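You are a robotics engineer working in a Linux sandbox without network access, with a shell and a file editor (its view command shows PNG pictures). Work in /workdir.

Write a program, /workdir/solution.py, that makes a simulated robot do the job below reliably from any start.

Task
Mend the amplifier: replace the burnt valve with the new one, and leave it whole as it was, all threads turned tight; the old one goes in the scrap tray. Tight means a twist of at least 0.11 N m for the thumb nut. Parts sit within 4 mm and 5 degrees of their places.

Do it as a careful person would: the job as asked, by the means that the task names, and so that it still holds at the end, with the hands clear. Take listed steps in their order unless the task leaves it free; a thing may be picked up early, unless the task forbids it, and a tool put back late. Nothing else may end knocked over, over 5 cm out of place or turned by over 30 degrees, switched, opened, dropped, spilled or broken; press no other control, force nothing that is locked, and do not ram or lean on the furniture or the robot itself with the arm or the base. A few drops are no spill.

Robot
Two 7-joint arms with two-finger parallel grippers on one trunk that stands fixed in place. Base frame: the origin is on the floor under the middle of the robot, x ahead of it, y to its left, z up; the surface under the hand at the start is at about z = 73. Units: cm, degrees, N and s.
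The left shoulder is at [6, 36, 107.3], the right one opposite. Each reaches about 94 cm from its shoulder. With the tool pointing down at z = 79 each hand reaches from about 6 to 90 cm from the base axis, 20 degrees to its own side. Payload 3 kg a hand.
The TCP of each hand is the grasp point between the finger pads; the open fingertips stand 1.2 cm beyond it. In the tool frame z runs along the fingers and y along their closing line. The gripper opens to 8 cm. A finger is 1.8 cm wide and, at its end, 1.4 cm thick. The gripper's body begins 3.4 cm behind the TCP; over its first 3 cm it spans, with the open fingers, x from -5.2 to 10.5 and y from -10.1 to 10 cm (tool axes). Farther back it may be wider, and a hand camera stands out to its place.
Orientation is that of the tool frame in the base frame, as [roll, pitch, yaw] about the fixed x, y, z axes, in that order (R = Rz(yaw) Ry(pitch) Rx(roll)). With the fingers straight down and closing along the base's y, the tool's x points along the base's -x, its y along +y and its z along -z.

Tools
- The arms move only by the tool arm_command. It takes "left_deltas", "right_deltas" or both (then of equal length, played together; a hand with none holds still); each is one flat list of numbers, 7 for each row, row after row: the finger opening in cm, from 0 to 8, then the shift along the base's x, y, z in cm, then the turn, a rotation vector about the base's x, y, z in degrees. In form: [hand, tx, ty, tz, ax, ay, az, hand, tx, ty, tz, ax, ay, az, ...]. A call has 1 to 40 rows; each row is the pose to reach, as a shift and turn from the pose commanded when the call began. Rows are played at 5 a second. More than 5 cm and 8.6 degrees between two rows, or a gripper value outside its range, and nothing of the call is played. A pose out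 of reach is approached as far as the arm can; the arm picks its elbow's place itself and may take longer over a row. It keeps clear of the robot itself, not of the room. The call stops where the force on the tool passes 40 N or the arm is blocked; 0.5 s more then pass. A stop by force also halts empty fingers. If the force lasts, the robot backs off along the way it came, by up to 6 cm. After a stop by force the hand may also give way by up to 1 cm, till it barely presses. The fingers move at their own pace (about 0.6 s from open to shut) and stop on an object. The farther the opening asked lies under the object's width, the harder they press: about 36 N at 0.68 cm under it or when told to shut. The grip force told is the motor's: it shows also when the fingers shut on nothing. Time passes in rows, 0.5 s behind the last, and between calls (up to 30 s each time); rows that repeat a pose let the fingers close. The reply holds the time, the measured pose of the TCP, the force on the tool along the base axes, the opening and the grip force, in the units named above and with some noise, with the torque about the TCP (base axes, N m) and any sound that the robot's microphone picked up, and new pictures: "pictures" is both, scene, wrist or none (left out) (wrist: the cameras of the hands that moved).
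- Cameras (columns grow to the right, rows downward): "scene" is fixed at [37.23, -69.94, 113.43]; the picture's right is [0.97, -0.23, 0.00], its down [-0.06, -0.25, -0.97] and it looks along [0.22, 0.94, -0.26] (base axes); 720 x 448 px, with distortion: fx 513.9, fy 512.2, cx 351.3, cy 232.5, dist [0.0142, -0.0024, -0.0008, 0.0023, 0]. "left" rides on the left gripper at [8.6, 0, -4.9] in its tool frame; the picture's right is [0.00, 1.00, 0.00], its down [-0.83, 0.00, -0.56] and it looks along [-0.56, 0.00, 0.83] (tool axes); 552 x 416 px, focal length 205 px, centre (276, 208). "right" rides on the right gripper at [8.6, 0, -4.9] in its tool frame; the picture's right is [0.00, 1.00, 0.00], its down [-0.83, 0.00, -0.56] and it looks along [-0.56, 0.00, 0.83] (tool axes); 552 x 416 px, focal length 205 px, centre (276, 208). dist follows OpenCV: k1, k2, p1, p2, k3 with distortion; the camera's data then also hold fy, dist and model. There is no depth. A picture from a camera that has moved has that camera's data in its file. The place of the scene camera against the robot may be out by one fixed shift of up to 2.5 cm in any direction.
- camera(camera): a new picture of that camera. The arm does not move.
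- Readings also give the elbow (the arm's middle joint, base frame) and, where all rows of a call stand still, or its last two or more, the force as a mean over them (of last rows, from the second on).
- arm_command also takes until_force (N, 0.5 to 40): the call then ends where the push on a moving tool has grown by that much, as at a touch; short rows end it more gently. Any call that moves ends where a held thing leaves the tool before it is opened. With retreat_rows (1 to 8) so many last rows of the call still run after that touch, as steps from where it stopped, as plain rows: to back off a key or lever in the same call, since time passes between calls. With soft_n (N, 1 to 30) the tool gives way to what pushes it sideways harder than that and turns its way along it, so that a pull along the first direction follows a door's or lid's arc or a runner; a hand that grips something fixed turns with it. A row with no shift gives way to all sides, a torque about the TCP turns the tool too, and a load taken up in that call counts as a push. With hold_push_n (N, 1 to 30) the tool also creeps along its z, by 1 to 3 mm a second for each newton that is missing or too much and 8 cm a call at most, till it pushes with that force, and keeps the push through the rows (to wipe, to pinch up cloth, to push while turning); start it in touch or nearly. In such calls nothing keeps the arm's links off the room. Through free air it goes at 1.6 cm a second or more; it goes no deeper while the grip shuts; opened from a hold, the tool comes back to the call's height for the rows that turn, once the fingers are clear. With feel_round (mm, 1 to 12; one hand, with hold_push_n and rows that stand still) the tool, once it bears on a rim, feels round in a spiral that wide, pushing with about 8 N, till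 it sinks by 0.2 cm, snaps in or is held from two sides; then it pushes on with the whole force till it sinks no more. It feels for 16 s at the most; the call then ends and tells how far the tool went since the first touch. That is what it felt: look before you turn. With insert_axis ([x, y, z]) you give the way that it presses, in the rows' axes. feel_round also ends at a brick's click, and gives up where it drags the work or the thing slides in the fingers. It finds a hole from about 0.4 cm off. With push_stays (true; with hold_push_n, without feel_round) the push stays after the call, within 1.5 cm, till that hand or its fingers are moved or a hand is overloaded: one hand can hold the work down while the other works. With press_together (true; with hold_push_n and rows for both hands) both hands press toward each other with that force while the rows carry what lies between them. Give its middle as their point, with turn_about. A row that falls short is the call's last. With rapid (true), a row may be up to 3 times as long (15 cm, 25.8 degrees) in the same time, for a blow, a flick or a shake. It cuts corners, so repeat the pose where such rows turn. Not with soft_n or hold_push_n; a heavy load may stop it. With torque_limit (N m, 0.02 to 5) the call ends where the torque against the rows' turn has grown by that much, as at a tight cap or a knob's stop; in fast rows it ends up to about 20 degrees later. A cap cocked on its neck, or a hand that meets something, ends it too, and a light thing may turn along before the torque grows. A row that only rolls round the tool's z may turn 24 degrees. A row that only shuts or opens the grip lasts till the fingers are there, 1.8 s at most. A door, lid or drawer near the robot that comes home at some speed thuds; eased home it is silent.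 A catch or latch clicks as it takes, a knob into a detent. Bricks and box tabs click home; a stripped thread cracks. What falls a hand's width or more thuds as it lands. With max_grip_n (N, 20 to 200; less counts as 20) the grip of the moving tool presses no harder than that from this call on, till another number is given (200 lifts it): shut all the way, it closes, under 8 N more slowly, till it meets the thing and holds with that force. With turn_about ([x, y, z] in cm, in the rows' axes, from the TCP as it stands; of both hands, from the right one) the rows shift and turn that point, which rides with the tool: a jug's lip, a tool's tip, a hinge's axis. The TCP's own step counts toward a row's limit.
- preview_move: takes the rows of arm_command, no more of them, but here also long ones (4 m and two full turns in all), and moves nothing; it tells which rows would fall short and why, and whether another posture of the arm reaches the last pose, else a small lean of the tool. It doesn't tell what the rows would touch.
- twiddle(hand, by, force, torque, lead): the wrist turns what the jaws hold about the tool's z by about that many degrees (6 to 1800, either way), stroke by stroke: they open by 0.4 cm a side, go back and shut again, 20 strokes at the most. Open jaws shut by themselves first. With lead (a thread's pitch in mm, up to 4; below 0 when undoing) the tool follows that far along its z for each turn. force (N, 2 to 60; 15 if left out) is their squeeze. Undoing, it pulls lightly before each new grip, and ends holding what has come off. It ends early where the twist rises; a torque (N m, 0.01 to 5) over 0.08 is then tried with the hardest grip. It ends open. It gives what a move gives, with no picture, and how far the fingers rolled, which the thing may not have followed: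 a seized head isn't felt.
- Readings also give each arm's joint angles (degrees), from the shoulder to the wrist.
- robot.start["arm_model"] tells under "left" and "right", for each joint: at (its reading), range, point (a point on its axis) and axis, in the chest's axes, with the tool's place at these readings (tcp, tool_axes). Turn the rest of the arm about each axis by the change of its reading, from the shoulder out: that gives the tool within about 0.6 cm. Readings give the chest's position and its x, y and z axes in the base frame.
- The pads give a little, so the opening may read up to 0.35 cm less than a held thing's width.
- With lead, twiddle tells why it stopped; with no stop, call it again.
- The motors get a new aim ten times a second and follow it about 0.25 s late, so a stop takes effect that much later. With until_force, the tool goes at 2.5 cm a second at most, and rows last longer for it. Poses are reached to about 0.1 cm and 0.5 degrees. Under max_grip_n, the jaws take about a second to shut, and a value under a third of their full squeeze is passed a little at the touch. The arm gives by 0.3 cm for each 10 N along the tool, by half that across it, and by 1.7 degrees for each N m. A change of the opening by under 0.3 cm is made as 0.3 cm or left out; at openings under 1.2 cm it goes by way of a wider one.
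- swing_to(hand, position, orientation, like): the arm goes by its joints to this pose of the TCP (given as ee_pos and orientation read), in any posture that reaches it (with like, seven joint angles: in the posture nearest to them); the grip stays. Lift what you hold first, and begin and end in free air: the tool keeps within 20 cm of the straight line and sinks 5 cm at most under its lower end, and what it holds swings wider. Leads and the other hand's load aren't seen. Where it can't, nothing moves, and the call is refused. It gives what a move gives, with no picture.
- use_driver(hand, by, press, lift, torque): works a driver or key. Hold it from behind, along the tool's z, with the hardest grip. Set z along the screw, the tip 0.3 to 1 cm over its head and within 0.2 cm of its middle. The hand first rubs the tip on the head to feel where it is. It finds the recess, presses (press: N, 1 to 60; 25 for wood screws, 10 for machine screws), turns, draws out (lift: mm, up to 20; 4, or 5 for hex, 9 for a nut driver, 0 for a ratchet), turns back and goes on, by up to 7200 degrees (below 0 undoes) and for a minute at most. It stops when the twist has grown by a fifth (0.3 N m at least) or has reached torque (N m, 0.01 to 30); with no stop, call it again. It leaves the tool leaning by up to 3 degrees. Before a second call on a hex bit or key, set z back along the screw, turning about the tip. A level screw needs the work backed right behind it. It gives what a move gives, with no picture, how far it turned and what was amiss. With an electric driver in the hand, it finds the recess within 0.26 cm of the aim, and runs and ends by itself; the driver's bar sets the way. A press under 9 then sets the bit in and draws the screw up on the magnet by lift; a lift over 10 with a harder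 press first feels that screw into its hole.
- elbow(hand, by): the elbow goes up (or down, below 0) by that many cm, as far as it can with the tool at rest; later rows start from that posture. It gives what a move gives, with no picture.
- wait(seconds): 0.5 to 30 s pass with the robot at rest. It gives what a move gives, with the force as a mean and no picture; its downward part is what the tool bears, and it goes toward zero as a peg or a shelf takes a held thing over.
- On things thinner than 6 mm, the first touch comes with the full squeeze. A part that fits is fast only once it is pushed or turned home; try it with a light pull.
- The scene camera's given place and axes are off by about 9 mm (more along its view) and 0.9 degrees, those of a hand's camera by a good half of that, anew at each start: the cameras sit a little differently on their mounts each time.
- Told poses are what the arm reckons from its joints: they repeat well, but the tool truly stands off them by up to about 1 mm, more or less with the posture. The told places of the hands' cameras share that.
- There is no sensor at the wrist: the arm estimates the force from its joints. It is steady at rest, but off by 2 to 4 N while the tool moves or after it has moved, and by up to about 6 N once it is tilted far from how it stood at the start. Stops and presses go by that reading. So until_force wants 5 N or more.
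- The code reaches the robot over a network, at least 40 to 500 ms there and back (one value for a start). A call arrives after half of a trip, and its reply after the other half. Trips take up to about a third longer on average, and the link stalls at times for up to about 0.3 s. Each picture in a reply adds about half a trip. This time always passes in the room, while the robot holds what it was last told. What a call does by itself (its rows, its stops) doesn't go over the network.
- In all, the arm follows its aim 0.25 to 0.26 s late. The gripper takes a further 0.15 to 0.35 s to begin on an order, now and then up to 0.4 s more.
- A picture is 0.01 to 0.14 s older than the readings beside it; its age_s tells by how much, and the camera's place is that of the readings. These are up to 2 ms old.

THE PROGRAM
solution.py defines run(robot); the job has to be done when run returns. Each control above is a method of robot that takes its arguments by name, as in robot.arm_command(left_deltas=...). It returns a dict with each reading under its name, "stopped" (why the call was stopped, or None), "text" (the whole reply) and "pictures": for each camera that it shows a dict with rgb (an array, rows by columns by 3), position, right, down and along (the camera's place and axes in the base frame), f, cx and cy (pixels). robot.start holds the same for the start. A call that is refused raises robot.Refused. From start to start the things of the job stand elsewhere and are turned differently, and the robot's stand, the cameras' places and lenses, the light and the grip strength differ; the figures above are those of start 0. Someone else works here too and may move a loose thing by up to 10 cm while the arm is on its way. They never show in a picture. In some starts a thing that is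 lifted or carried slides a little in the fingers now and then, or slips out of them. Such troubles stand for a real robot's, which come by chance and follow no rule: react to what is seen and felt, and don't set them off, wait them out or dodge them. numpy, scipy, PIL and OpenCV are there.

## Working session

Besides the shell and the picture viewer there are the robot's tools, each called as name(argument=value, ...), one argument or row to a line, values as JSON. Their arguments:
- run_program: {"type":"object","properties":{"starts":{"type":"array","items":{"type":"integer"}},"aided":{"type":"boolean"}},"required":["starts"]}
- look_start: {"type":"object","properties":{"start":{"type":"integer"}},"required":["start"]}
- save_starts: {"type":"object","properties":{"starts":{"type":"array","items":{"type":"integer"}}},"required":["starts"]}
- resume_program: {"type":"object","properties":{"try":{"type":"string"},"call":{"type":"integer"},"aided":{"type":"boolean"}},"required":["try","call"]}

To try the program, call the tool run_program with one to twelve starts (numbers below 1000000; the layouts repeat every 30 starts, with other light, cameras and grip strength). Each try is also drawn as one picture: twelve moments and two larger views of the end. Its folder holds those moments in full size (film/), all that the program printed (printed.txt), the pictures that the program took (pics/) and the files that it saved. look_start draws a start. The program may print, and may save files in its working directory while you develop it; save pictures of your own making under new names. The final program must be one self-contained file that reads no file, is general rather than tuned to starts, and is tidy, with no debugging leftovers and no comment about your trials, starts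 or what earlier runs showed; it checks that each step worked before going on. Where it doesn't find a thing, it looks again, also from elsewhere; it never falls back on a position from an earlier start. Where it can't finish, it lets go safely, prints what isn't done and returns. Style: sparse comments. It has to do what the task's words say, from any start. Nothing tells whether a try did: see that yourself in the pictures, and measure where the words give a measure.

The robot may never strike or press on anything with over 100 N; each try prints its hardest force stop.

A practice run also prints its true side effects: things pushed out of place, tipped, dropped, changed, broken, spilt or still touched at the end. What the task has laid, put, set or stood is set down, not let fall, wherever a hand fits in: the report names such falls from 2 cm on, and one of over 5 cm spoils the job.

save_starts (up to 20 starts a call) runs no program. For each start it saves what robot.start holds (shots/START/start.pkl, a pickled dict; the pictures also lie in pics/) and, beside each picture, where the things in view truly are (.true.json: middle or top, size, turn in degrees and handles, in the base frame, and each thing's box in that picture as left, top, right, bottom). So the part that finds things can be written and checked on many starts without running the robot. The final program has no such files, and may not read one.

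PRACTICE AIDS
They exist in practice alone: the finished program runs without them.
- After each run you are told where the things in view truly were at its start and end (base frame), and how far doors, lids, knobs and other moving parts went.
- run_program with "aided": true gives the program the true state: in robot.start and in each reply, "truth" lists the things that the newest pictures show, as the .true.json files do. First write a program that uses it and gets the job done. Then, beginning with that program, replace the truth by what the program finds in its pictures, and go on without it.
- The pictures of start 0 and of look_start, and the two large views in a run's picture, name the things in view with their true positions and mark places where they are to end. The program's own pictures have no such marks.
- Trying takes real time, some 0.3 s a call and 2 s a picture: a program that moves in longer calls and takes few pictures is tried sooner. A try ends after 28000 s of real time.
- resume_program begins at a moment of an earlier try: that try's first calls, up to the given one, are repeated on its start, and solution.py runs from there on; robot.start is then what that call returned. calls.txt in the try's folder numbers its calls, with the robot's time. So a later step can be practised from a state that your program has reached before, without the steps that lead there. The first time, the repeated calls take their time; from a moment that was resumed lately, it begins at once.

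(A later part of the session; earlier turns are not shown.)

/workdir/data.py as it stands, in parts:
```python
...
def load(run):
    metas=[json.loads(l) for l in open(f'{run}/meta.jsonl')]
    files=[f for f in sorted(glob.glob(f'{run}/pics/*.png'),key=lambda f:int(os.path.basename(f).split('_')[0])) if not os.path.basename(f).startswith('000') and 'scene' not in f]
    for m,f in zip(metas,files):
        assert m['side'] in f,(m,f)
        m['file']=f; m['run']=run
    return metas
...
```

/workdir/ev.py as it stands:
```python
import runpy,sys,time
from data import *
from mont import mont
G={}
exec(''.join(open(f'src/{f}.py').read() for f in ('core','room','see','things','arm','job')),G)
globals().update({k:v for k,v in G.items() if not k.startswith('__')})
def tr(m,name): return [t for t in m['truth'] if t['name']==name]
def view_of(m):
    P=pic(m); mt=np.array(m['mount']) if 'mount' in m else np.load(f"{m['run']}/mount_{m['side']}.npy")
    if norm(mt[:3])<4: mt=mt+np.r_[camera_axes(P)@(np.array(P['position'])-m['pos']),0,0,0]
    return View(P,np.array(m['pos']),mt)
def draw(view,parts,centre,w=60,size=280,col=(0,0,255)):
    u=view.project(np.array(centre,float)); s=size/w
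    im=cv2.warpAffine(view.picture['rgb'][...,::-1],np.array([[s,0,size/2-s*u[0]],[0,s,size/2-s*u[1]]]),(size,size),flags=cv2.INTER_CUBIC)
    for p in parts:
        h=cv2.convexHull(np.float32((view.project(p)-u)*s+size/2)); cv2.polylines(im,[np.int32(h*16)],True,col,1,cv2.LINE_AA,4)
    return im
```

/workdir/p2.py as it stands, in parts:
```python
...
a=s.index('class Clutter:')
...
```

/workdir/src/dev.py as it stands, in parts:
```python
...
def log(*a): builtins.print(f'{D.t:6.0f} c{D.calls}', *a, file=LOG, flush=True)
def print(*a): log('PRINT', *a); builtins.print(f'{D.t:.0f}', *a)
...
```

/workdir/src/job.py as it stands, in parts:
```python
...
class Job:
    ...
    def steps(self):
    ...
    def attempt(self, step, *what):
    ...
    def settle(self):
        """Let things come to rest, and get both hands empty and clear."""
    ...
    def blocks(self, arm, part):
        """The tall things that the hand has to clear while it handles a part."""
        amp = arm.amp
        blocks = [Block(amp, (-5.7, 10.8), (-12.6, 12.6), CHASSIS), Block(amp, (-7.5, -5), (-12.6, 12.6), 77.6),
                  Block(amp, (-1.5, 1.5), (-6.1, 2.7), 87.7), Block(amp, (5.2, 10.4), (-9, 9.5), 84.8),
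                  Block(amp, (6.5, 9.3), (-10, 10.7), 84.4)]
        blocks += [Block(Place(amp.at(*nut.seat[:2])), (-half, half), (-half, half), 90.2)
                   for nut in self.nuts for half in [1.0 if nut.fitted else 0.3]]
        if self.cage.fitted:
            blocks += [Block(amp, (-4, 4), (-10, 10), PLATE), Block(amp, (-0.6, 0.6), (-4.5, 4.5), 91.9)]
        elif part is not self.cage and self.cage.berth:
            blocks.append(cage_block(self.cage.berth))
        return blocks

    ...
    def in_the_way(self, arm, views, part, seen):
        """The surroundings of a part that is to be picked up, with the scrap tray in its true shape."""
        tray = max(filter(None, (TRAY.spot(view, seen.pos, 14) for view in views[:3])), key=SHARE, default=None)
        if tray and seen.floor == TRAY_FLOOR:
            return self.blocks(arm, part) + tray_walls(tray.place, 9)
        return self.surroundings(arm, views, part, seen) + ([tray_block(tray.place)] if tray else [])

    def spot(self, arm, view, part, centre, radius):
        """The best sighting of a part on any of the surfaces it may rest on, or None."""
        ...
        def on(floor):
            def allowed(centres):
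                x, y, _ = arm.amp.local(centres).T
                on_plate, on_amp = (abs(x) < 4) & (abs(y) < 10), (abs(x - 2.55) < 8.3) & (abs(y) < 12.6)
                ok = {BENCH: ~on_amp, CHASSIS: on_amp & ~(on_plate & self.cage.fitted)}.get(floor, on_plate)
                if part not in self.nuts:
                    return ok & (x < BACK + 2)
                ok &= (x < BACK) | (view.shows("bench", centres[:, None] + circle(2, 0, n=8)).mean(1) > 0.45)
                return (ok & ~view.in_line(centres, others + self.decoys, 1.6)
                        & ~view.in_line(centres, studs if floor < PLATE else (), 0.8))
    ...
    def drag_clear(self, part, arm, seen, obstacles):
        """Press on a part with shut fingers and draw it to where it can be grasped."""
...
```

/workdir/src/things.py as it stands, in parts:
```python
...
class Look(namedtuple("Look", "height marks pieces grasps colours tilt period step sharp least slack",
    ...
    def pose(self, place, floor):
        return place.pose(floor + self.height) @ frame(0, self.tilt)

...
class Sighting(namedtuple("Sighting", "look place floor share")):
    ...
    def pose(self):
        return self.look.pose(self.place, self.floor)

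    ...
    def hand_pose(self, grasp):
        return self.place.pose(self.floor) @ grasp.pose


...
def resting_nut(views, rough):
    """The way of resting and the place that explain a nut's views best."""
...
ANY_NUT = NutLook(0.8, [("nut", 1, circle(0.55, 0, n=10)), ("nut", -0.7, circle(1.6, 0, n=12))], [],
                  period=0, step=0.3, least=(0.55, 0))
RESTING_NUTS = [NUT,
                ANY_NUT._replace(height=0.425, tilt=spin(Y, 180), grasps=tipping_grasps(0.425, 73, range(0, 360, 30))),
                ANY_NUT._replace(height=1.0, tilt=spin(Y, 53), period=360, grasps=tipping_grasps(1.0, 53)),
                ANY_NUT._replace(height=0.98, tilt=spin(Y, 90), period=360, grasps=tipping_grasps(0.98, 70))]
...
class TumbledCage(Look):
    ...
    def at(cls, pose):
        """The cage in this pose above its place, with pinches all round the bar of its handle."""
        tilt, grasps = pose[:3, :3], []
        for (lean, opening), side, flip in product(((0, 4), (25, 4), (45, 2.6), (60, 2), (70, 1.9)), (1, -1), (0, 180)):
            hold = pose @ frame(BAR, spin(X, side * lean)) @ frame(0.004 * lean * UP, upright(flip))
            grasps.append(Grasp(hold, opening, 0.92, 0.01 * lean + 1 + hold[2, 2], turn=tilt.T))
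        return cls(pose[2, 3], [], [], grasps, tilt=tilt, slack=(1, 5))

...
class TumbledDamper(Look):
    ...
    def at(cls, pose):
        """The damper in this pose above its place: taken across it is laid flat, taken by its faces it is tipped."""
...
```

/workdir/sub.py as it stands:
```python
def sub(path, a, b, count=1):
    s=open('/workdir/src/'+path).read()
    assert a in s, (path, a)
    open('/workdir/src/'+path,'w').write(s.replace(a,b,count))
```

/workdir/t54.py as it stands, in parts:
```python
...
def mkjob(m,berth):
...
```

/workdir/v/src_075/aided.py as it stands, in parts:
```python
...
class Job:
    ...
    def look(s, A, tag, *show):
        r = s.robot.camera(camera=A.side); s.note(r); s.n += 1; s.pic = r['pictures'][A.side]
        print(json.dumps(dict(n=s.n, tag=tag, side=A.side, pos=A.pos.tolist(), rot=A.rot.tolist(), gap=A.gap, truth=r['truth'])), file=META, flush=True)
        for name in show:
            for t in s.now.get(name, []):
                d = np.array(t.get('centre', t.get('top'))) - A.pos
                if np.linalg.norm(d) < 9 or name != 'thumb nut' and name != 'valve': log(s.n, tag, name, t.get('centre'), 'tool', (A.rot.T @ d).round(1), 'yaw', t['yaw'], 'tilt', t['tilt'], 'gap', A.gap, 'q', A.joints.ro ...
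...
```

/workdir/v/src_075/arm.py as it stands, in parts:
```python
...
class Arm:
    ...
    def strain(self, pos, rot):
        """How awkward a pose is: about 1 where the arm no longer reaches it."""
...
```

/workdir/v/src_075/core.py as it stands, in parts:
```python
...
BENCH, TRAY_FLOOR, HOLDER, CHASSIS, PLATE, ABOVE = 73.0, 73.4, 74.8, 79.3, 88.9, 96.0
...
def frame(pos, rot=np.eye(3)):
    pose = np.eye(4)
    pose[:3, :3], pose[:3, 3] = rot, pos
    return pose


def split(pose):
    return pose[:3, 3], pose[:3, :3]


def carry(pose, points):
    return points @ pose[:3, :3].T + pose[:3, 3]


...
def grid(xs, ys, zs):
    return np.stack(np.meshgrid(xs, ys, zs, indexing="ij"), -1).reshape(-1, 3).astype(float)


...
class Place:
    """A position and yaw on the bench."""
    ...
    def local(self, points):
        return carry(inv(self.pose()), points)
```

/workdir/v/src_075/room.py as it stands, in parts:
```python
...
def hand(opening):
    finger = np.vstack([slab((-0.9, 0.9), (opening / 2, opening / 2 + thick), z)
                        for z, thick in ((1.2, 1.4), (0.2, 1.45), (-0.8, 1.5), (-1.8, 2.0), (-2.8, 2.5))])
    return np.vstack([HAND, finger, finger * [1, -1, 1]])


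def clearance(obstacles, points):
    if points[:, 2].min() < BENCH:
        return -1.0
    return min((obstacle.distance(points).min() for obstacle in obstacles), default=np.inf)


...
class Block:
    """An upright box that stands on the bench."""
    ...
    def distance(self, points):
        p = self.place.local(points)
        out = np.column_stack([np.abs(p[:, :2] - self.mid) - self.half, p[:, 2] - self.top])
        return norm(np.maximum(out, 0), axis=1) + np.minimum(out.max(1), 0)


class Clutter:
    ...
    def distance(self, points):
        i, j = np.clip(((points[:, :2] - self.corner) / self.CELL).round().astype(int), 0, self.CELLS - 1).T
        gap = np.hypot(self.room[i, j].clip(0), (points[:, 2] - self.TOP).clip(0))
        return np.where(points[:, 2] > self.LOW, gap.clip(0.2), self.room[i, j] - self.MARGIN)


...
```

View /workdir/v/a.png

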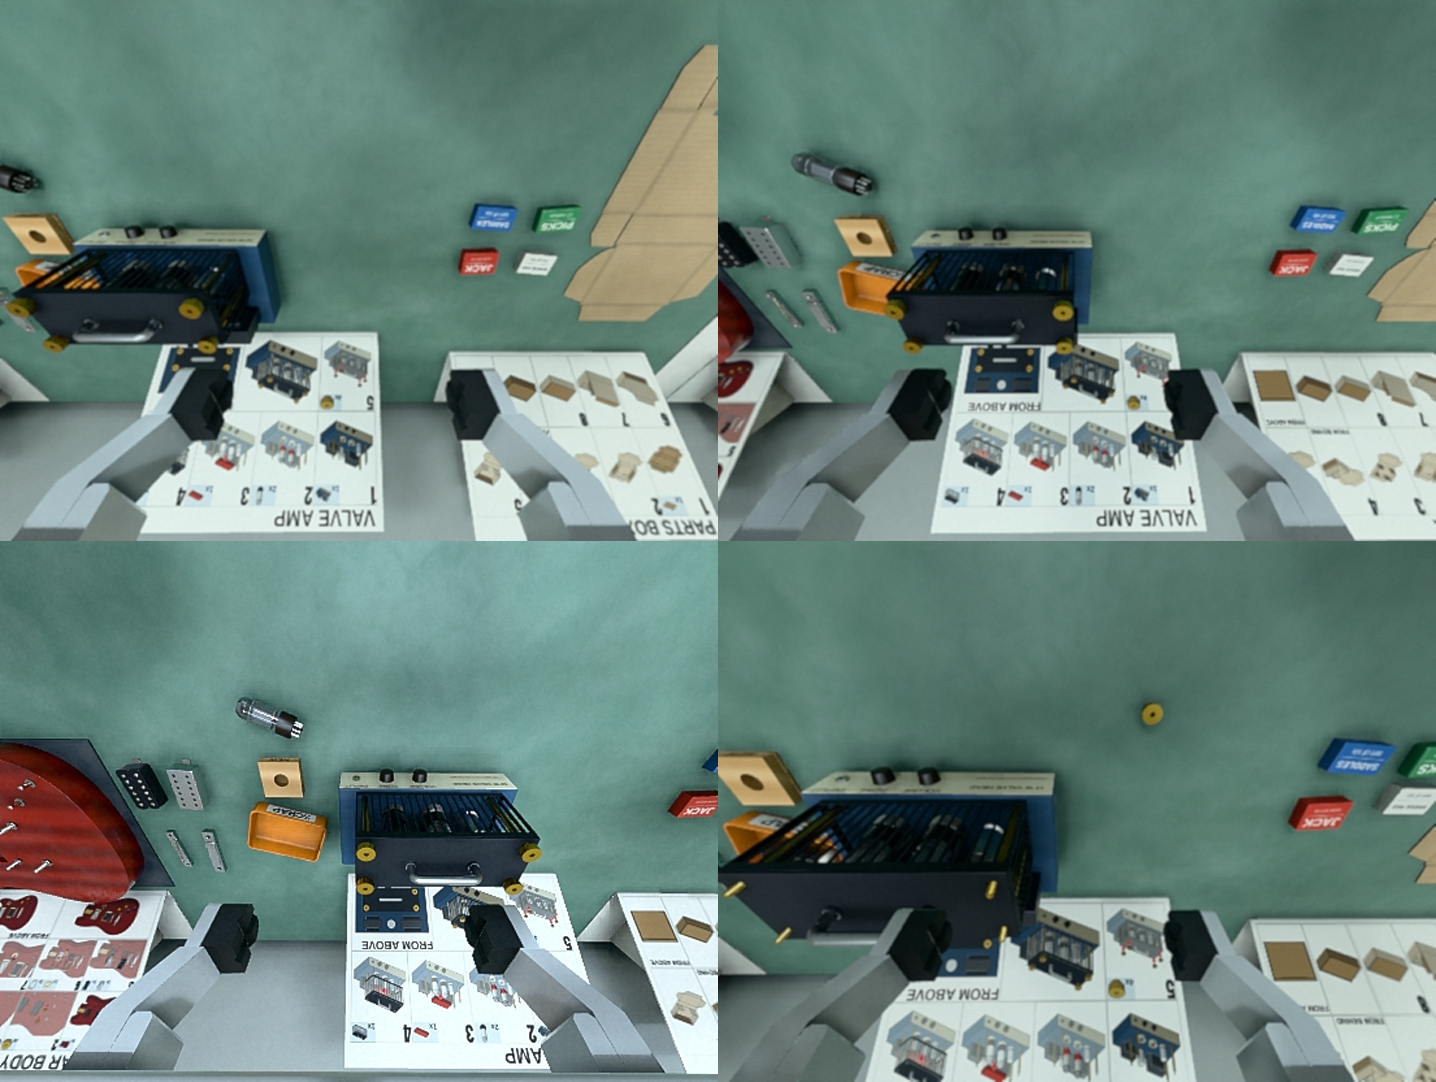

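```bash
cd /workdir && cat > t77.py <<'EOF'
from t54 import *
M={m['n']:m for m in load('runs/069_start1032')}
ims=[]
for n in (3,10):
    m=M[n]; v=view_of(M[n] | dict(mount=M[20 if n==10 else 30]['mount']) ) if False else view_of(m)
    amp=Place([58.6,9],0)
    ims.append(draw(v,[carry(amp.pose(),grid((-7.5,-5.7),(-6.9,1.5),(74.5,77.6))),carry(amp.pose(),grid([-5.7],(-12.6,12.6),(73,79.3)))],amp.at(-6,0,76),w=180,size=500))
cv2.imwrite('v/a.png',np.hstack(ims))
M={m['n']:m for m in load('runs/069_start159')}
J,A=mkjob(M[72],None); J.cage.fitted=True; nut=J.nuts[1]
V=[view_of(M[k]) for k in (72,73,74)]
rough=ANY_NUT.spot(V[0],np.array([68,18,74.]),3); seen=resting_nut(V,rough); print(seen.pos,seen.place.yaw,[L is seen.look for L in RESTING_NUTS],A.amp.local(seen.pos))
obs=J.in_the_way(A,V,nut,seen)
try: J.drag_clear(nut,A,seen,obs); print('none')
except Stop as e:
    import traceback; f=[f for f,_ in traceback.walk_tb(e.__traceback__) if f.f_code.co_name=='drag_clear'][0].f_locals
    print('drag',f['lean'],len(f['poses']),f['top'].round(2),f['pos'].round(2),'z',f['rot'][:,2].round(2),f['shift'].round(1),[round(float(clearance([o],carry(frame(f['pos'],f['rot']),hand(0)))),2) for o in f['obstacles']],A.strain(f['pos'],f['rot']))
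EOF
python3 - <<'EOF'
from sub import sub
sub('job.py','Block(amp, (-7.5, -5), (-12.6, 12.6), 77.6)','Block(amp, (-7.5, -5), (-6.9, 1.5), 77.6)')
EOF
python3 t77.py
```

```text
[68.21 18.11 73.98] -17.5 [False, False, False, True] [ 9.63002797 14.0541958  73.98      ]
drag 24 7 [68.06 18.11 74.96] [67.37 18.72 76.42] z [ 0.11 -0.39 -0.91] [-4.   6.9  0. ] [0.44, 10.61, 7.95, 1.83, 0.63, 2.38, 2.32, 19.24, 19.41, 0.65, 6.15, 1.08, 0.45] 0.05932929477595224
```

View /workdir/v/a.png

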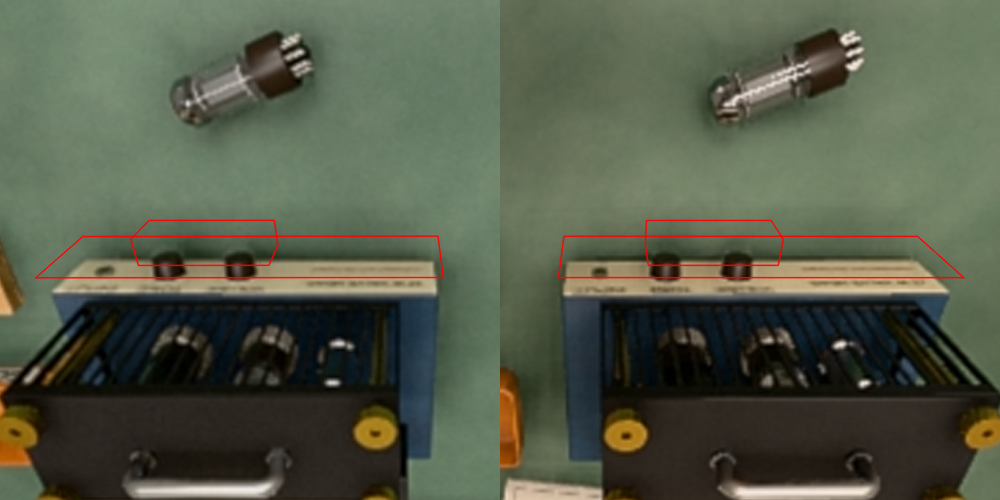

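```bash
cd /workdir && cat > t78.py <<'EOF'
from t54 import *
ims=[]
for run in ('runs/069_start1032','runs/069_start159','runs/069_start83'):
    L=[m for m in load(run) if m['amp'] and 'calibrate' not in m['tag'] and 'rough' not in m['tag']]
    L=[m for m in L if m['pos'][0]<m['amp'][0]-9 and m['rot'][2][2]<-0.99 and m['rot'][0][0]<-0.95 and m['pos'][2]>95]
    L.sort(key=lambda m:abs(m['pos'][1]-m['amp'][1]))
    m=L[0]; v=view_of(m); amp=Place(m['amp'],m['amp'][2]); print(m['n'],amp.local(np.array(m['pos'])).round(1))
    ims.append(draw(v,[carry(amp.pose(),grid([x],(-12.6,12.6),(73,79.3))) for x in (-4.5,)]+[carry(amp.pose(),grid((-5.7,-4.5),(-6,0.6),(75,77.2)))],amp.at(-5,0,76),w=230,size=460))
cv2.imwrite('v/a.png',np.hstack(ims))
EOF
python3 t78.py
```

```text
39 [-11.2   0.9  97. ]
42 [-15.8 -12.   97. ]
38 [-12. -14.  97.]
```

View /workdir/v/a.png

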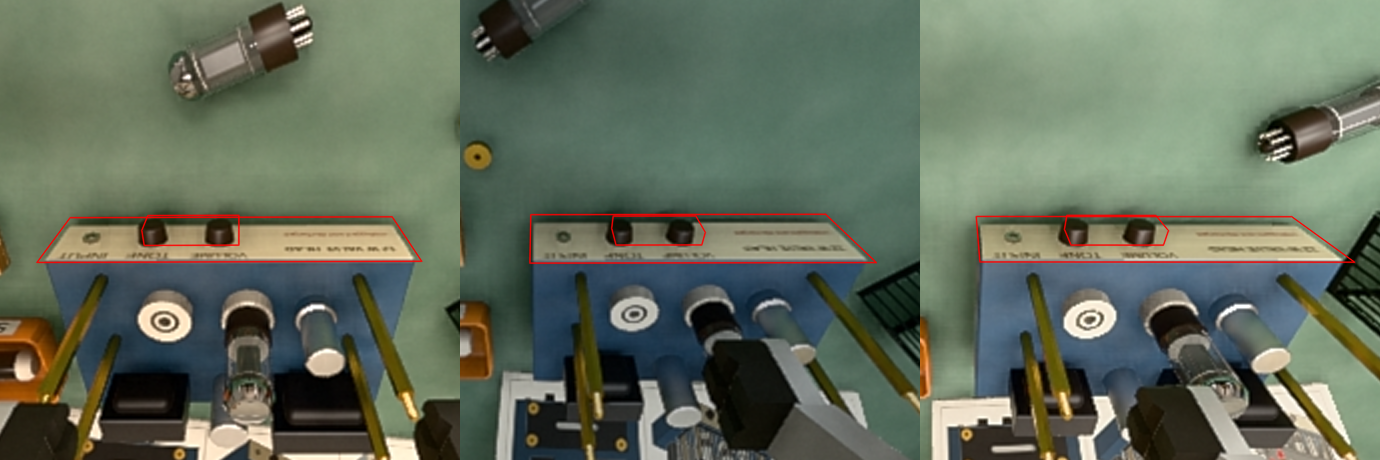

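```bash
cd /workdir && python3 - <<'EOF'
from sub import sub
sub('job.py','Block(amp, (-5.7, 10.8), (-12.6, 12.6), CHASSIS), Block(amp, (-7.5, -5), (-6.9, 1.5), 77.6)','Block(amp, (-4.8, 10.8), (-12.6, 12.6), CHASSIS), Block(amp, (-6.2, -4), (-7, 0.8), 77.6)')
sub('job.py','(abs(x - 2.55) < 8.3)','(abs(x - 3.1) < 7.75)')
EOF
cat > e33.py <<'EOF'

def experiment(robot):
    j = Job(robot)
    globals()['TRIES'] = 7
    nut = j.steps()[0][2]
    j.settle()
    log('RESULT', j.attempt(j.fetch, nut))
    j.attempt(j.finish)
EOF
python3 rs.py 069_start159:449 e33.py; grep -n "c44[0-9]\|c45[0-9]" runs/069_start159/log.txt | cut -c1-150
```

```text
2078 solution.py
123:  1034 c440   grip left thumb nut 1.86 32.4 [47.6, 26.38, 74.44] handy
124:  1042 c445    ['heard: thud']
125:  1042 c445    stop left [61.26, 18.36, 92.94] the held thing left the tool; the commanded pose is now the measured o
126:  1042 c445 PRINT Setback: the thumb nut slipped out of the fingers
127:  1052 c451   #70 check_amp [-0.04, 0.0] 0.5 alike 0.78
128:  1057 c455   #72 find left ANY_NUT [68.04, 18.06, 73.8] yaw 0.0 share 1.00 | err [0.04, -0.14] z 74.0 yaw -116.0 tilt 90
```

resume_program(
  try="069_start159",
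  call=449,
  aided=true,
)

```text
start 159: the program ran to its end; ended at 1558 s after 177 calls; force stops 0; side effects: none; picture: runs/080_start159/film.png
truly, at the start (base frame, cm): valve cage middle [58.6, 4.0, 85.5], turned -90.0 degrees; valve middle [58.6, 5.2, 83.3], turned -90.0 degrees; valve middle [43.1, -15.4, 74.6], turned 127.0 degrees; thumb nut middle [55.8, 12.8, 89.5], turned -90.0 degrees; thumb nut middle [61.4, 12.8, 89.5], turned -90.0 degrees; thumb nut middle [55.8, -4.8, 89.5], turned -90.0 degrees; thumb nut middle [61.4, -4.8, 89.5], turned -90.0 degrees; burnt valve middle [58.6, -0.6, 83.3], turned -90.0 degrees; scrap top [68.3, -19.0, 73.4], turned -90.0 degrees; valve holder middle [55.3, -17.5, 73.9], turned -90.0 degrees; covered pickup middle [56.8, -32.3, 74.2], turned -94.0 degrees; scrap tray middle [68.3, -19.0, 74.6], turned -90.0 degrees; open-coil pickup middle [56.8, -39.5, 74.2], turned -87.0 degrees; tailpiece middle [71.3, -33.0, 73.7], turned -93.0 degrees
truly, at the end (base frame, cm): valve cage middle [58.6, 4.0, 85.5], turned -90.0 degrees; valve middle [58.6, 5.2, 83.3], turned -90.0 degrees; valve middle [58.6, -0.6, 83.3], turned 123.0 degrees; thumb nut middle [68.2, 18.1, 74.0], turned -120.0 degrees; thumb nut middle [48.0, -12.5, 73.6], turned -77.0 degrees; thumb nut middle [49.1, -22.9, 73.6], turned -74.0 degrees; burnt valve middle [68.1, -18.9, 74.9], turned 0.0 degrees; scrap top [68.3, -19.0, 73.4], turned -90.0 degrees; saddle box middle [52.1, 50.0, 73.8], turned -94.0 degrees; open-coil pickup middle [56.8, -39.5, 74.2], turned -87.0 degrees; jack box middle [59.7, 49.8, 73.9], turned -87.0 degrees; pick tin middle [52.3, 59.5, 73.8], turned -85.0 degrees; covered pickup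 middle [56.8, -32.3, 74.2], turned -94.0 degrees; pin box middle [59.9, 59.2, 73.8], turned -96.0 degrees; brown parts box right side middle [44.9, 68.9, 73.1], turned to 0.0 degrees (shut 90.0, open 0.0); brown parts box right back ear middle [54.2, 68.9, 73.1], turned to 0.0 degrees (shut 90.0, open 0.0)
truly, parts that move: brown parts box right side turns from 90 (shut) to 0 (open) degrees: 0 at the start, 0 to 0 on the way, 0 at the end; brown parts box right back ear turns from 90 (shut) to 0 (open) degrees: 0 at the start, 0 to 0 on the way, 0 at the end; brown parts box right front ear turns from 90 (shut) to 0 (open) degrees: -0 at the start, -0 to -0 on the way, -0 at the end
1112 Setback: the thumb nut lay where no hand could grasp it
1176 Setback: the thumb nut lay where no hand could grasp it
1244 Setback: the thumb nut lay where no hand could grasp it
1317 Setback: the thumb nut lay where no hand could grasp it
1392 Setback: the thumb nut lay where no hand could grasp it
1465 Setback: the thumb nut lay where no hand could grasp it
1536 Setback: the thumb nut lay where no hand could grasp it
```

```bash
cd /workdir; grep -v "again\|preview every\|check_amp" runs/080_start159/log.txt | cut -c1-150 | head -70
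```

```text
  1056 c452 STEP 13 thumb nut
  1061 c456   #2 find left ANY_NUT [68.11, 18.06, 73.8] yaw 0.0 share 1.00 | err [0.11, -0.14] z 74.0 yaw -116.0 tilt 90
  1077 c463   #4 inspect 3 ? [68.21, 18.11, 73.98] yaw 336.0 share 0.69 | err [0.21, -0.09] z 74.0 yaw -116.0 tilt 90
  1077 c463   make room thumb nut
  1104 c468    stop left [67.13, 18.63, 76.15] touch
  1112 c471   dragged thumb nut [63.07, 25.5, 77.99] [64.21, 25.04, 73.98]
  1112 c471 PRINT Setback: the thumb nut lay where no hand could grasp it
  1126 c479   #6 find left ANY_NUT [68.12, 17.92, 73.8] yaw 0.0 share 1.00 | err [0.12, -0.28] z 74.0 yaw -117.0 tilt 90
  1142 c486   #8 inspect 3 ? [68.27, 18.07, 73.98] yaw -21.0 share 0.69 | err [0.27, -0.13] z 74.0 yaw -117.0 tilt 90
  1142 c486   make room thumb nut
  1169 c491    stop left [67.22, 18.59, 76.15] touch
  1176 c494   dragged thumb nut [63.08, 25.52, 78.0] [64.27, 25.0, 73.98]
  1176 c494 PRINT Setback: the thumb nut lay where no hand could grasp it
  1190 c502   #10 find left ANY_NUT [68.23, 17.97, 73.8] yaw 0.0 share 1.00 | err [0.13, -0.13] z 74.0 yaw -117.0 tilt 90
  1206 c509   #12 inspect 3 ? [68.33, 18.02, 73.98] yaw 336.0 share 0.71 | err [0.23, -0.08] z 74.0 yaw -117.0 tilt 90
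  1206 c509   make room thumb nut
  1237 c514    stop left [67.28, 18.52, 76.17] touch
  1244 c517   dragged thumb nut [63.22, 25.36, 77.99] [64.33, 24.95, 73.98]
  1244 c517 PRINT Setback: the thumb nut lay where no hand could grasp it
  1252 c520    POSTURE left True [63.0, 25.0, 96.0] [-48.2, 22.5, 56.0, 121.1, 7.6, 43.7, -90.1]
  1258 c523    swing left
  1264 c527   #14 find left ANY_NUT [68.23, 17.81, 73.8] yaw 0.0 share 1.00 | err [0.13, -0.29] z 74.0 yaw -118.0 tilt 90
  1280 c534   #16 inspect 3 ? [68.33, 18.01, 73.98] yaw 336.0 share 0.70 | err [0.23, -0.09] z 74.0 yaw -118.0 tilt 90
  1280 c534   make room thumb nut
  1310 c539    stop left [67.25, 18.49, 76.16] touch
  1317 c542   dragged thumb nut [63.2, 25.38, 77.98] [64.33, 24.93, 73.98]
  1317 c542 PRINT Setback: the thumb nut lay where no hand could grasp it
  1325 c545    POSTURE left True [63.0, 25.0, 96.0] [-49.6, 23.1, 57.6, 121.3, 5.8, 43.5, -88.9]
  1331 c548    swing left
  1336 c552   #18 find left ANY_NUT [68.27, 17.9, 73.8] yaw 0.0 share 1.00 | err [0.17, -0.2] z 74.0 yaw -118.0 tilt 90
  1354 c559   #20 inspect 3 ? [68.37, 18.0, 73.98] yaw -24.5 share 0.67 | err [0.27, -0.1] z 74.0 yaw -118.0 tilt 90
  1354 c559   make room thumb nut
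  1385 c564    stop left [67.32, 18.45, 76.18] touch
  1392 c567   dragged thumb nut [63.2, 25.43, 78.0] [64.37, 24.93, 73.98]
  1392 c567 PRINT Setback: the thumb nut lay where no hand could grasp it
  1399 c570    POSTURE left True [63.0, 25.0, 96.0] [-50.2, 23.6, 58.0, 121.3, 6.1, 43.7, -89.3]
  1406 c573    swing left
  1411 c577   #22 find left ANY_NUT [68.14, 17.8, 73.8] yaw 0.0 share 1.00 | err [-0.06, -0.3] z 74.0 yaw -119.0 tilt 90
  1427 c584   #24 inspect 3 ? [68.39, 18.0, 73.98] yaw 336.0 share 0.70 | err [0.19, -0.1] z 74.0 yaw -119.0 tilt 90
  1427 c584   make room thumb nut
  1457 c589    stop left [67.31, 18.47, 76.16] touch
  1465 c592   dragged thumb nut [63.23, 25.44, 77.98] [64.39, 24.93, 73.98]
  1465 c592 PRINT Setback: the thumb nut lay where no hand could grasp it
  1472 c595    POSTURE left True [63.0, 25.0, 96.0] [-50.0, 23.4, 57.9, 121.4, 6.3, 43.4, -89.2]
  1479 c598    swing left
  1484 c602   #26 find left ANY_NUT [68.25, 17.92, 73.8] yaw 0.0 share 1.00 | err [0.05, -0.18] z 74.0 yaw -120.0 tilt 90
  1501 c609   #28 inspect 3 ? [68.45, 17.92, 73.98] yaw -24.5 share 0.68 | err [0.25, -0.18] z 74.0 yaw -120.0 tilt 90
  1501 c609   make room thumb nut
  1528 c614    stop left [67.44, 18.41, 76.18] touch
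  1536 c617   dragged thumb nut [63.43, 25.31, 78.01] [64.45, 24.85, 73.98]
  1536 c617 PRINT Setback: the thumb nut lay where no hand could grasp it
  1536 c617 RESULT False
  1536 c617 STEP 14
  1538 c618    POSTURE left True [63.0, 25.0, 96.0] [-49.4, 23.6, 57.5, 121.1, 5.7, 43.3, -88.7]
  1543 c620    swing left
  1547 c622   NUTS [(-104.0, 89.5), (-120.0, 74.0), (-77.0, 73.6), (-74.0, 73.6)]
  1558 c626 END cpu 85
```

```bash
cd /workdir && cat > t79.py <<'EOF'
from t54 import *
M={m['n']:m for m in load('runs/080_start159')}
J,A=mkjob(M[2],None); J.cage.fitted=True; nut=J.nuts[1]; J.nuts[0].fitted=True
V=[view_of(M[k]) for k in (2,3,4)]
seen=Sighting(RESTING_NUTS[3],Place([68.21,18.11],336),BENCH,1)
obs=J.in_the_way(A,V,nut,seen); print([type(o).__name__ for o in obs])
R=[]
for g in seen.look.grasps:
    P=seen.hand_pose(g); pts=carry(P,hand(g.opening))
    R.append((clearance(obs,pts),g,P,pts))
R.sort(key=lambda r:-r[0])
for c,g,P,pts in R[:8]:
    d=[o.distance(pts) for o in obs]; k=int(np.argmin([x.min() for x in d])); i=d[k].argmin()
    print(round(c,2),'z',P[:3,2].round(2),'x',P[:3,0].round(2),'strain',round(A.strain(*split(P)),2),'worst',k,A.amp.local(pts[i]).round(1),hand(g.opening)[i].round(1),[round(float(x.min()),1) for x in d])
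print('along the wall')
for c,g,P,pts in R:
    if abs(P[0,1])>0.99 and P[1,2]<-0.1:
        d=[o.distance(pts) for o in obs]; k=int(np.argmin([x.min() for x in d])); i=d[k].argmin()
        print(round(c,2),'z',P[:3,2].round(2),'x',P[:3,0].round(2),'worst',k,A.amp.local(pts[i]).round(1),hand(g.opening)[i].round(1),[round(float(x.min()),1) for x in d])
EOF
python3 t79.py | cut -c1-230
```

```text
['Block', 'Block', 'Block', 'Block', 'Block', 'Block', 'Block', 'Block', 'Block', 'Block', 'Block', 'Clutter', 'TallClutter']
-0.45 z [ 0.08 -0.74 -0.67] x [ 0.07 -0.67  0.74] strain 0.09 worst 12 [19.7 15.8 79.2] [  3.1 -10.2  -3.4] [-0.1, 13.4, 10.0, 0.9, 0.2, 4.1, 4.9, 21.4, 19.2, 3.7, 9.2, 0.6, -0.5]
-0.57 z [ 0.   -0.27 -0.96] x [ 0.64  0.74 -0.2 ] strain 0.1 worst 0 [10.2 12.  74.3] [-0.9  1.8  1.2] [-0.6, 14.9, 9.7, 0.7, -0.5, 7.0, 3.7, 21.3, 19.2, 2.5, 8.9, 0.2, -0.3]
-0.68 z [ 0.07 -0.26 -0.96] x [ 0.43  0.88 -0.2 ] strain 0.09 worst 12 [19.7 13.6 79.4] [ 3.1 10.2 -3.4] [-0.4, 14.2, 9.5, 0.4, -0.6, 5.7, 3.1, 21.3, 19.2, 1.8, 8.3, 0.6, -0.7]
-0.68 z [ 0.04 -0.42 -0.91] x [-0.09  0.9  -0.42] strain 0.07 worst 12 [19.9 13.7 79. ] [-3.1 10.2 -3.4] [-0.3, 11.5, 9.0, 1.6, 0.4, 2.3, 2.8, 20.3, 20.1, 1.7, 7.2, 0.6, -0.7]
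-0.74 z [ 0.14 -0.23 -0.96] x [ 0.19  0.96 -0.2 ] strain 0.07 worst 4 [ 8.5 10.  80.5] [-5.2  0.7 -4.5] [-0.6, 12.9, 8.8, 0.3, -0.7, 3.6, 3.0, 20.7, 19.1, 1.9, 7.9, 1.0, -0.2]
-0.75 z [ 0.27 -0.69 -0.67] x [ 0.24 -0.62  0.74] strain 0.77 worst 0 [ 7.4 11.9 74.5] [0.9 2.9 1.2] [-0.7, 11.1, 8.4, 0.7, 0.2, 2.1, 2.8, 19.7, 19.4, 1.1, 6.6, -0.1, 0.6]
-0.85 z [ 0.1  -0.14 -0.98] x [0.81 0.59 0.  ] strain 0.11 worst 0 [ 7.5 11.7 78.4] [-3.1  1.4 -3.4] [-0.9, 13.9, 8.0, -0.6, -0.6, 6.3, 2.7, 19.6, 16.2, 1.5, 7.4, -0.1, 0.9]
-0.86 z [-0.07 -0.26 -0.96] x [ 0.81  0.55 -0.2 ] strain 0.12 worst 0 [ 9.9 11.6 74.4] [-0.9  2.2  1.2] [-0.9, 15.0, 9.7, -0.1, -0.1, 7.5, 4.0, 20.7, 16.9, 2.7, 8.8, -0.2, 0.1]
along the wall
-0.45 z [ 0.08 -0.74 -0.67] x [ 0.07 -0.67  0.74] worst 12 [19.7 15.8 79.2] [  3.1 -10.2  -3.4] [-0.1, 13.4, 10.0, 0.9, 0.2, 4.1, 4.9, 21.4, 19.2, 3.7, 9.2, 0.6, -0.5]
-0.68 z [ 0.04 -0.42 -0.91] x [-0.09  0.9  -0.42] worst 12 [19.9 13.7 79. ] [-3.1 10.2 -3.4] [-0.3, 11.5, 9.0, 1.6, 0.4, 2.3, 2.8, 20.3, 20.1, 1.7, 7.2, 0.6, -0.7]
-1.0 z [ 0.08 -0.74 -0.67] x [-0.07  0.67 -0.74] worst 12 [19.7 15.8 79.2] [-3.1 10.2 -3.4] [-0.1, 13.4, 11.0, 3.0, 1.8, 4.1, 4.9, 22.3, 21.4, 3.7, 9.2, 0.6, -0.5]
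-1.05 z [ 0.02 -0.21 -0.98] x [-0.1   0.97 -0.21] worst 4 [ 8.1  9.6 80. ] [-5.2 -2.  -4.5] [-1.0, 10.5, 7.9, 0.1, -1.1, 1.7, 1.8, 19.3, 18.8, 0.6, 6.1, 0.8, -0.8]
-1.67 z [ 0.02 -0.21 -0.98] x [ 0.1  -0.97  0.21] worst 3 [ 8.7  7.2 80.2] [ 7.7  1.6 -4.2] [-1.0, 10.5, 7.7, -1.7, -0.8, 1.7, 1.8, 17.0, 13.8, 0.6, 6.1, 0.8, -0.8]
-1.71 z [ 0.04 -0.42 -0.91] x [ 0.09 -0.9   0.42] worst 3 [ 8.7  7.5 82.2] [ 9.   1.6 -4.2] [-0.3, 11.5, 8.0, -1.7, -0.8, 2.3, 2.8, 18.2, 15.4, 1.7, 7.2, 0.6, -0.7]
```

```bash
cd /workdir && ls src v && cat b.sh && wc -l src/*.py && grep -n "12\.6\|MARGIN\|-0\.3" src/*.py | head -40
```

```text
src:
aided.py
arm.py
core.py
core_aided.bak
dev.py
job.py
room.py
see.py
things.py

v:
a.png
b.png
cal.json
cal.py
cal2.py
hole.pk
layouts.pkl
m.png
ny.py
ny2.py
o1.txt
o2.txt
solution_066.py
solution_075.py
src_028
src_030
src_045
src_051
src_053
src_056
src_058
src_062
src_066
src_075
state.py
t13_after.txt
t13_before.txt
x.py
x1023.py
#!/bin/sh
# ./b.sh -> final ; ./b.sh dev [extra.py] -> with logging
cd /workdir; cat src/core.py src/room.py src/see.py src/things.py src/arm.py src/job.py > solution.py
if [ "$1" = dev ]; then cat src/dev.py $2 >> solution.py; fi
python3 -m py_compile solution.py && wc -l solution.py
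   205 src/aided.py
   247 src/arm.py
   118 src/core.py
   139 src/dev.py
   833 src/job.py
    65 src/room.py
   217 src/see.py
   449 src/things.py
  2273 total
src/aided.py:31:        B = [Block(s.amp, (-5.7, 10.8), (-12.6, 12.6), 79.3), Block(s.amp, (-7.5, -5), (-12.6, 12.6), 77.6), Block(s.amp, (-3.6, 10.8), (-10, 10), 90)]
src/arm.py:167:        if not -0.3 < self.gap - load.grasp.width < 0.3 + load.grasp.askew:
src/job.py:147:        blocks = [Block(amp, (-4.8, 10.8), (-12.6, 12.6), CHASSIS), Block(amp, (-6.2, -4), (-7, 0.8), 77.6),
src/job.py:181:                on_plate, on_amp = (abs(x) < 4) & (abs(y) < 10), (abs(x - 3.1) < 7.75) & (abs(y) < 12.6)
src/job.py:296:            if clearance(obstacles, carry(pose, hand(grasp.opening))) > -0.3 and arm.reaches(*split(pose)):
src/room.py:43:    CELL, CELLS, LOW, TOP, MARGIN = 0.15, 400, BENCH + 1.9, BENCH + 3.3, 0.0
src/room.py:61:        return np.where(points[:, 2] > self.LOW, gap.clip(0.2), self.room[i, j] - self.MARGIN)
src/room.py:65:    LOW, TOP, MARGIN = 95.0, 95.0, 0.6
src/things.py:13:                            ("blue", -0.3, grid([-6.8], np.linspace(-11, 11, 8), [CHASSIS]))]
src/things.py:114:        for dx, dz, tilt in sorted(product((0, -0.3, 0.3, -0.6, 0.6), (0, -0.3, -0.6, 0.3), (0, -12, 12)), key=norm):
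```

```bash
cd /workdir && ./b.sh && awk 'length>120' solution.py; grep -n "truth\|open(\|imwrite\|pickle\|np.save\|np.load" solution.py; grep -n "#" solution.py | head -40; cp solution.py v/solution_081.py; rm -rf v/src_081; cp -r src v/src_081; python3 -m pyflakes solution.py 2>/dev/null | head
```

```text
1929 solution.py
            return 10 * crowding(obstacles, points, shift) + arm.strain(pos, rot) + apart(pos + 1.2 * rot[:, 2], top) - 3 * room
21:# Geometry
121:# Room for the hand
186:# Pictures
228:            "bench": np.maximum(green, card),  # a sheet of card lies flat and is in nobody's way
403:# The things of the job
757:    BOXES = BOX, Box((10, 4, 4.85), "dark", 0.3, 0.6, -0.5, ("dark", 0.22, CAGE_PLATE), rolls=[143])  # upside down
852:# The arms
1099:# The job
1187:    # Finding things
1307:                if part in self.nuts and far and far.share >= part.sure:  # glare can hide a nut from above
1360:    # Picking up and laying down
1401:                if views[0].shows("card", seen.pos + circle(2.5, 0)).mean() < 0.3:  # the card would come along
1440:        for _ in range(2):  # the pinch may ride up on the glass, which ends a move but still draws the valve along
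1620:    # Stripping and rebuilding
1670:            if touched and 0.3 < touched - pos[2] < 0.7:  # caught just short of its seat
1676:            if touched and part is self.damper:  # its hollows may face up
1695:        arm.strokes(11, -1, axis)  # more than the thread is long: the pads slip once the nut is home
1737:    # From hand to hand: the left holds from above, the right from the side
1802:    # The valves
```

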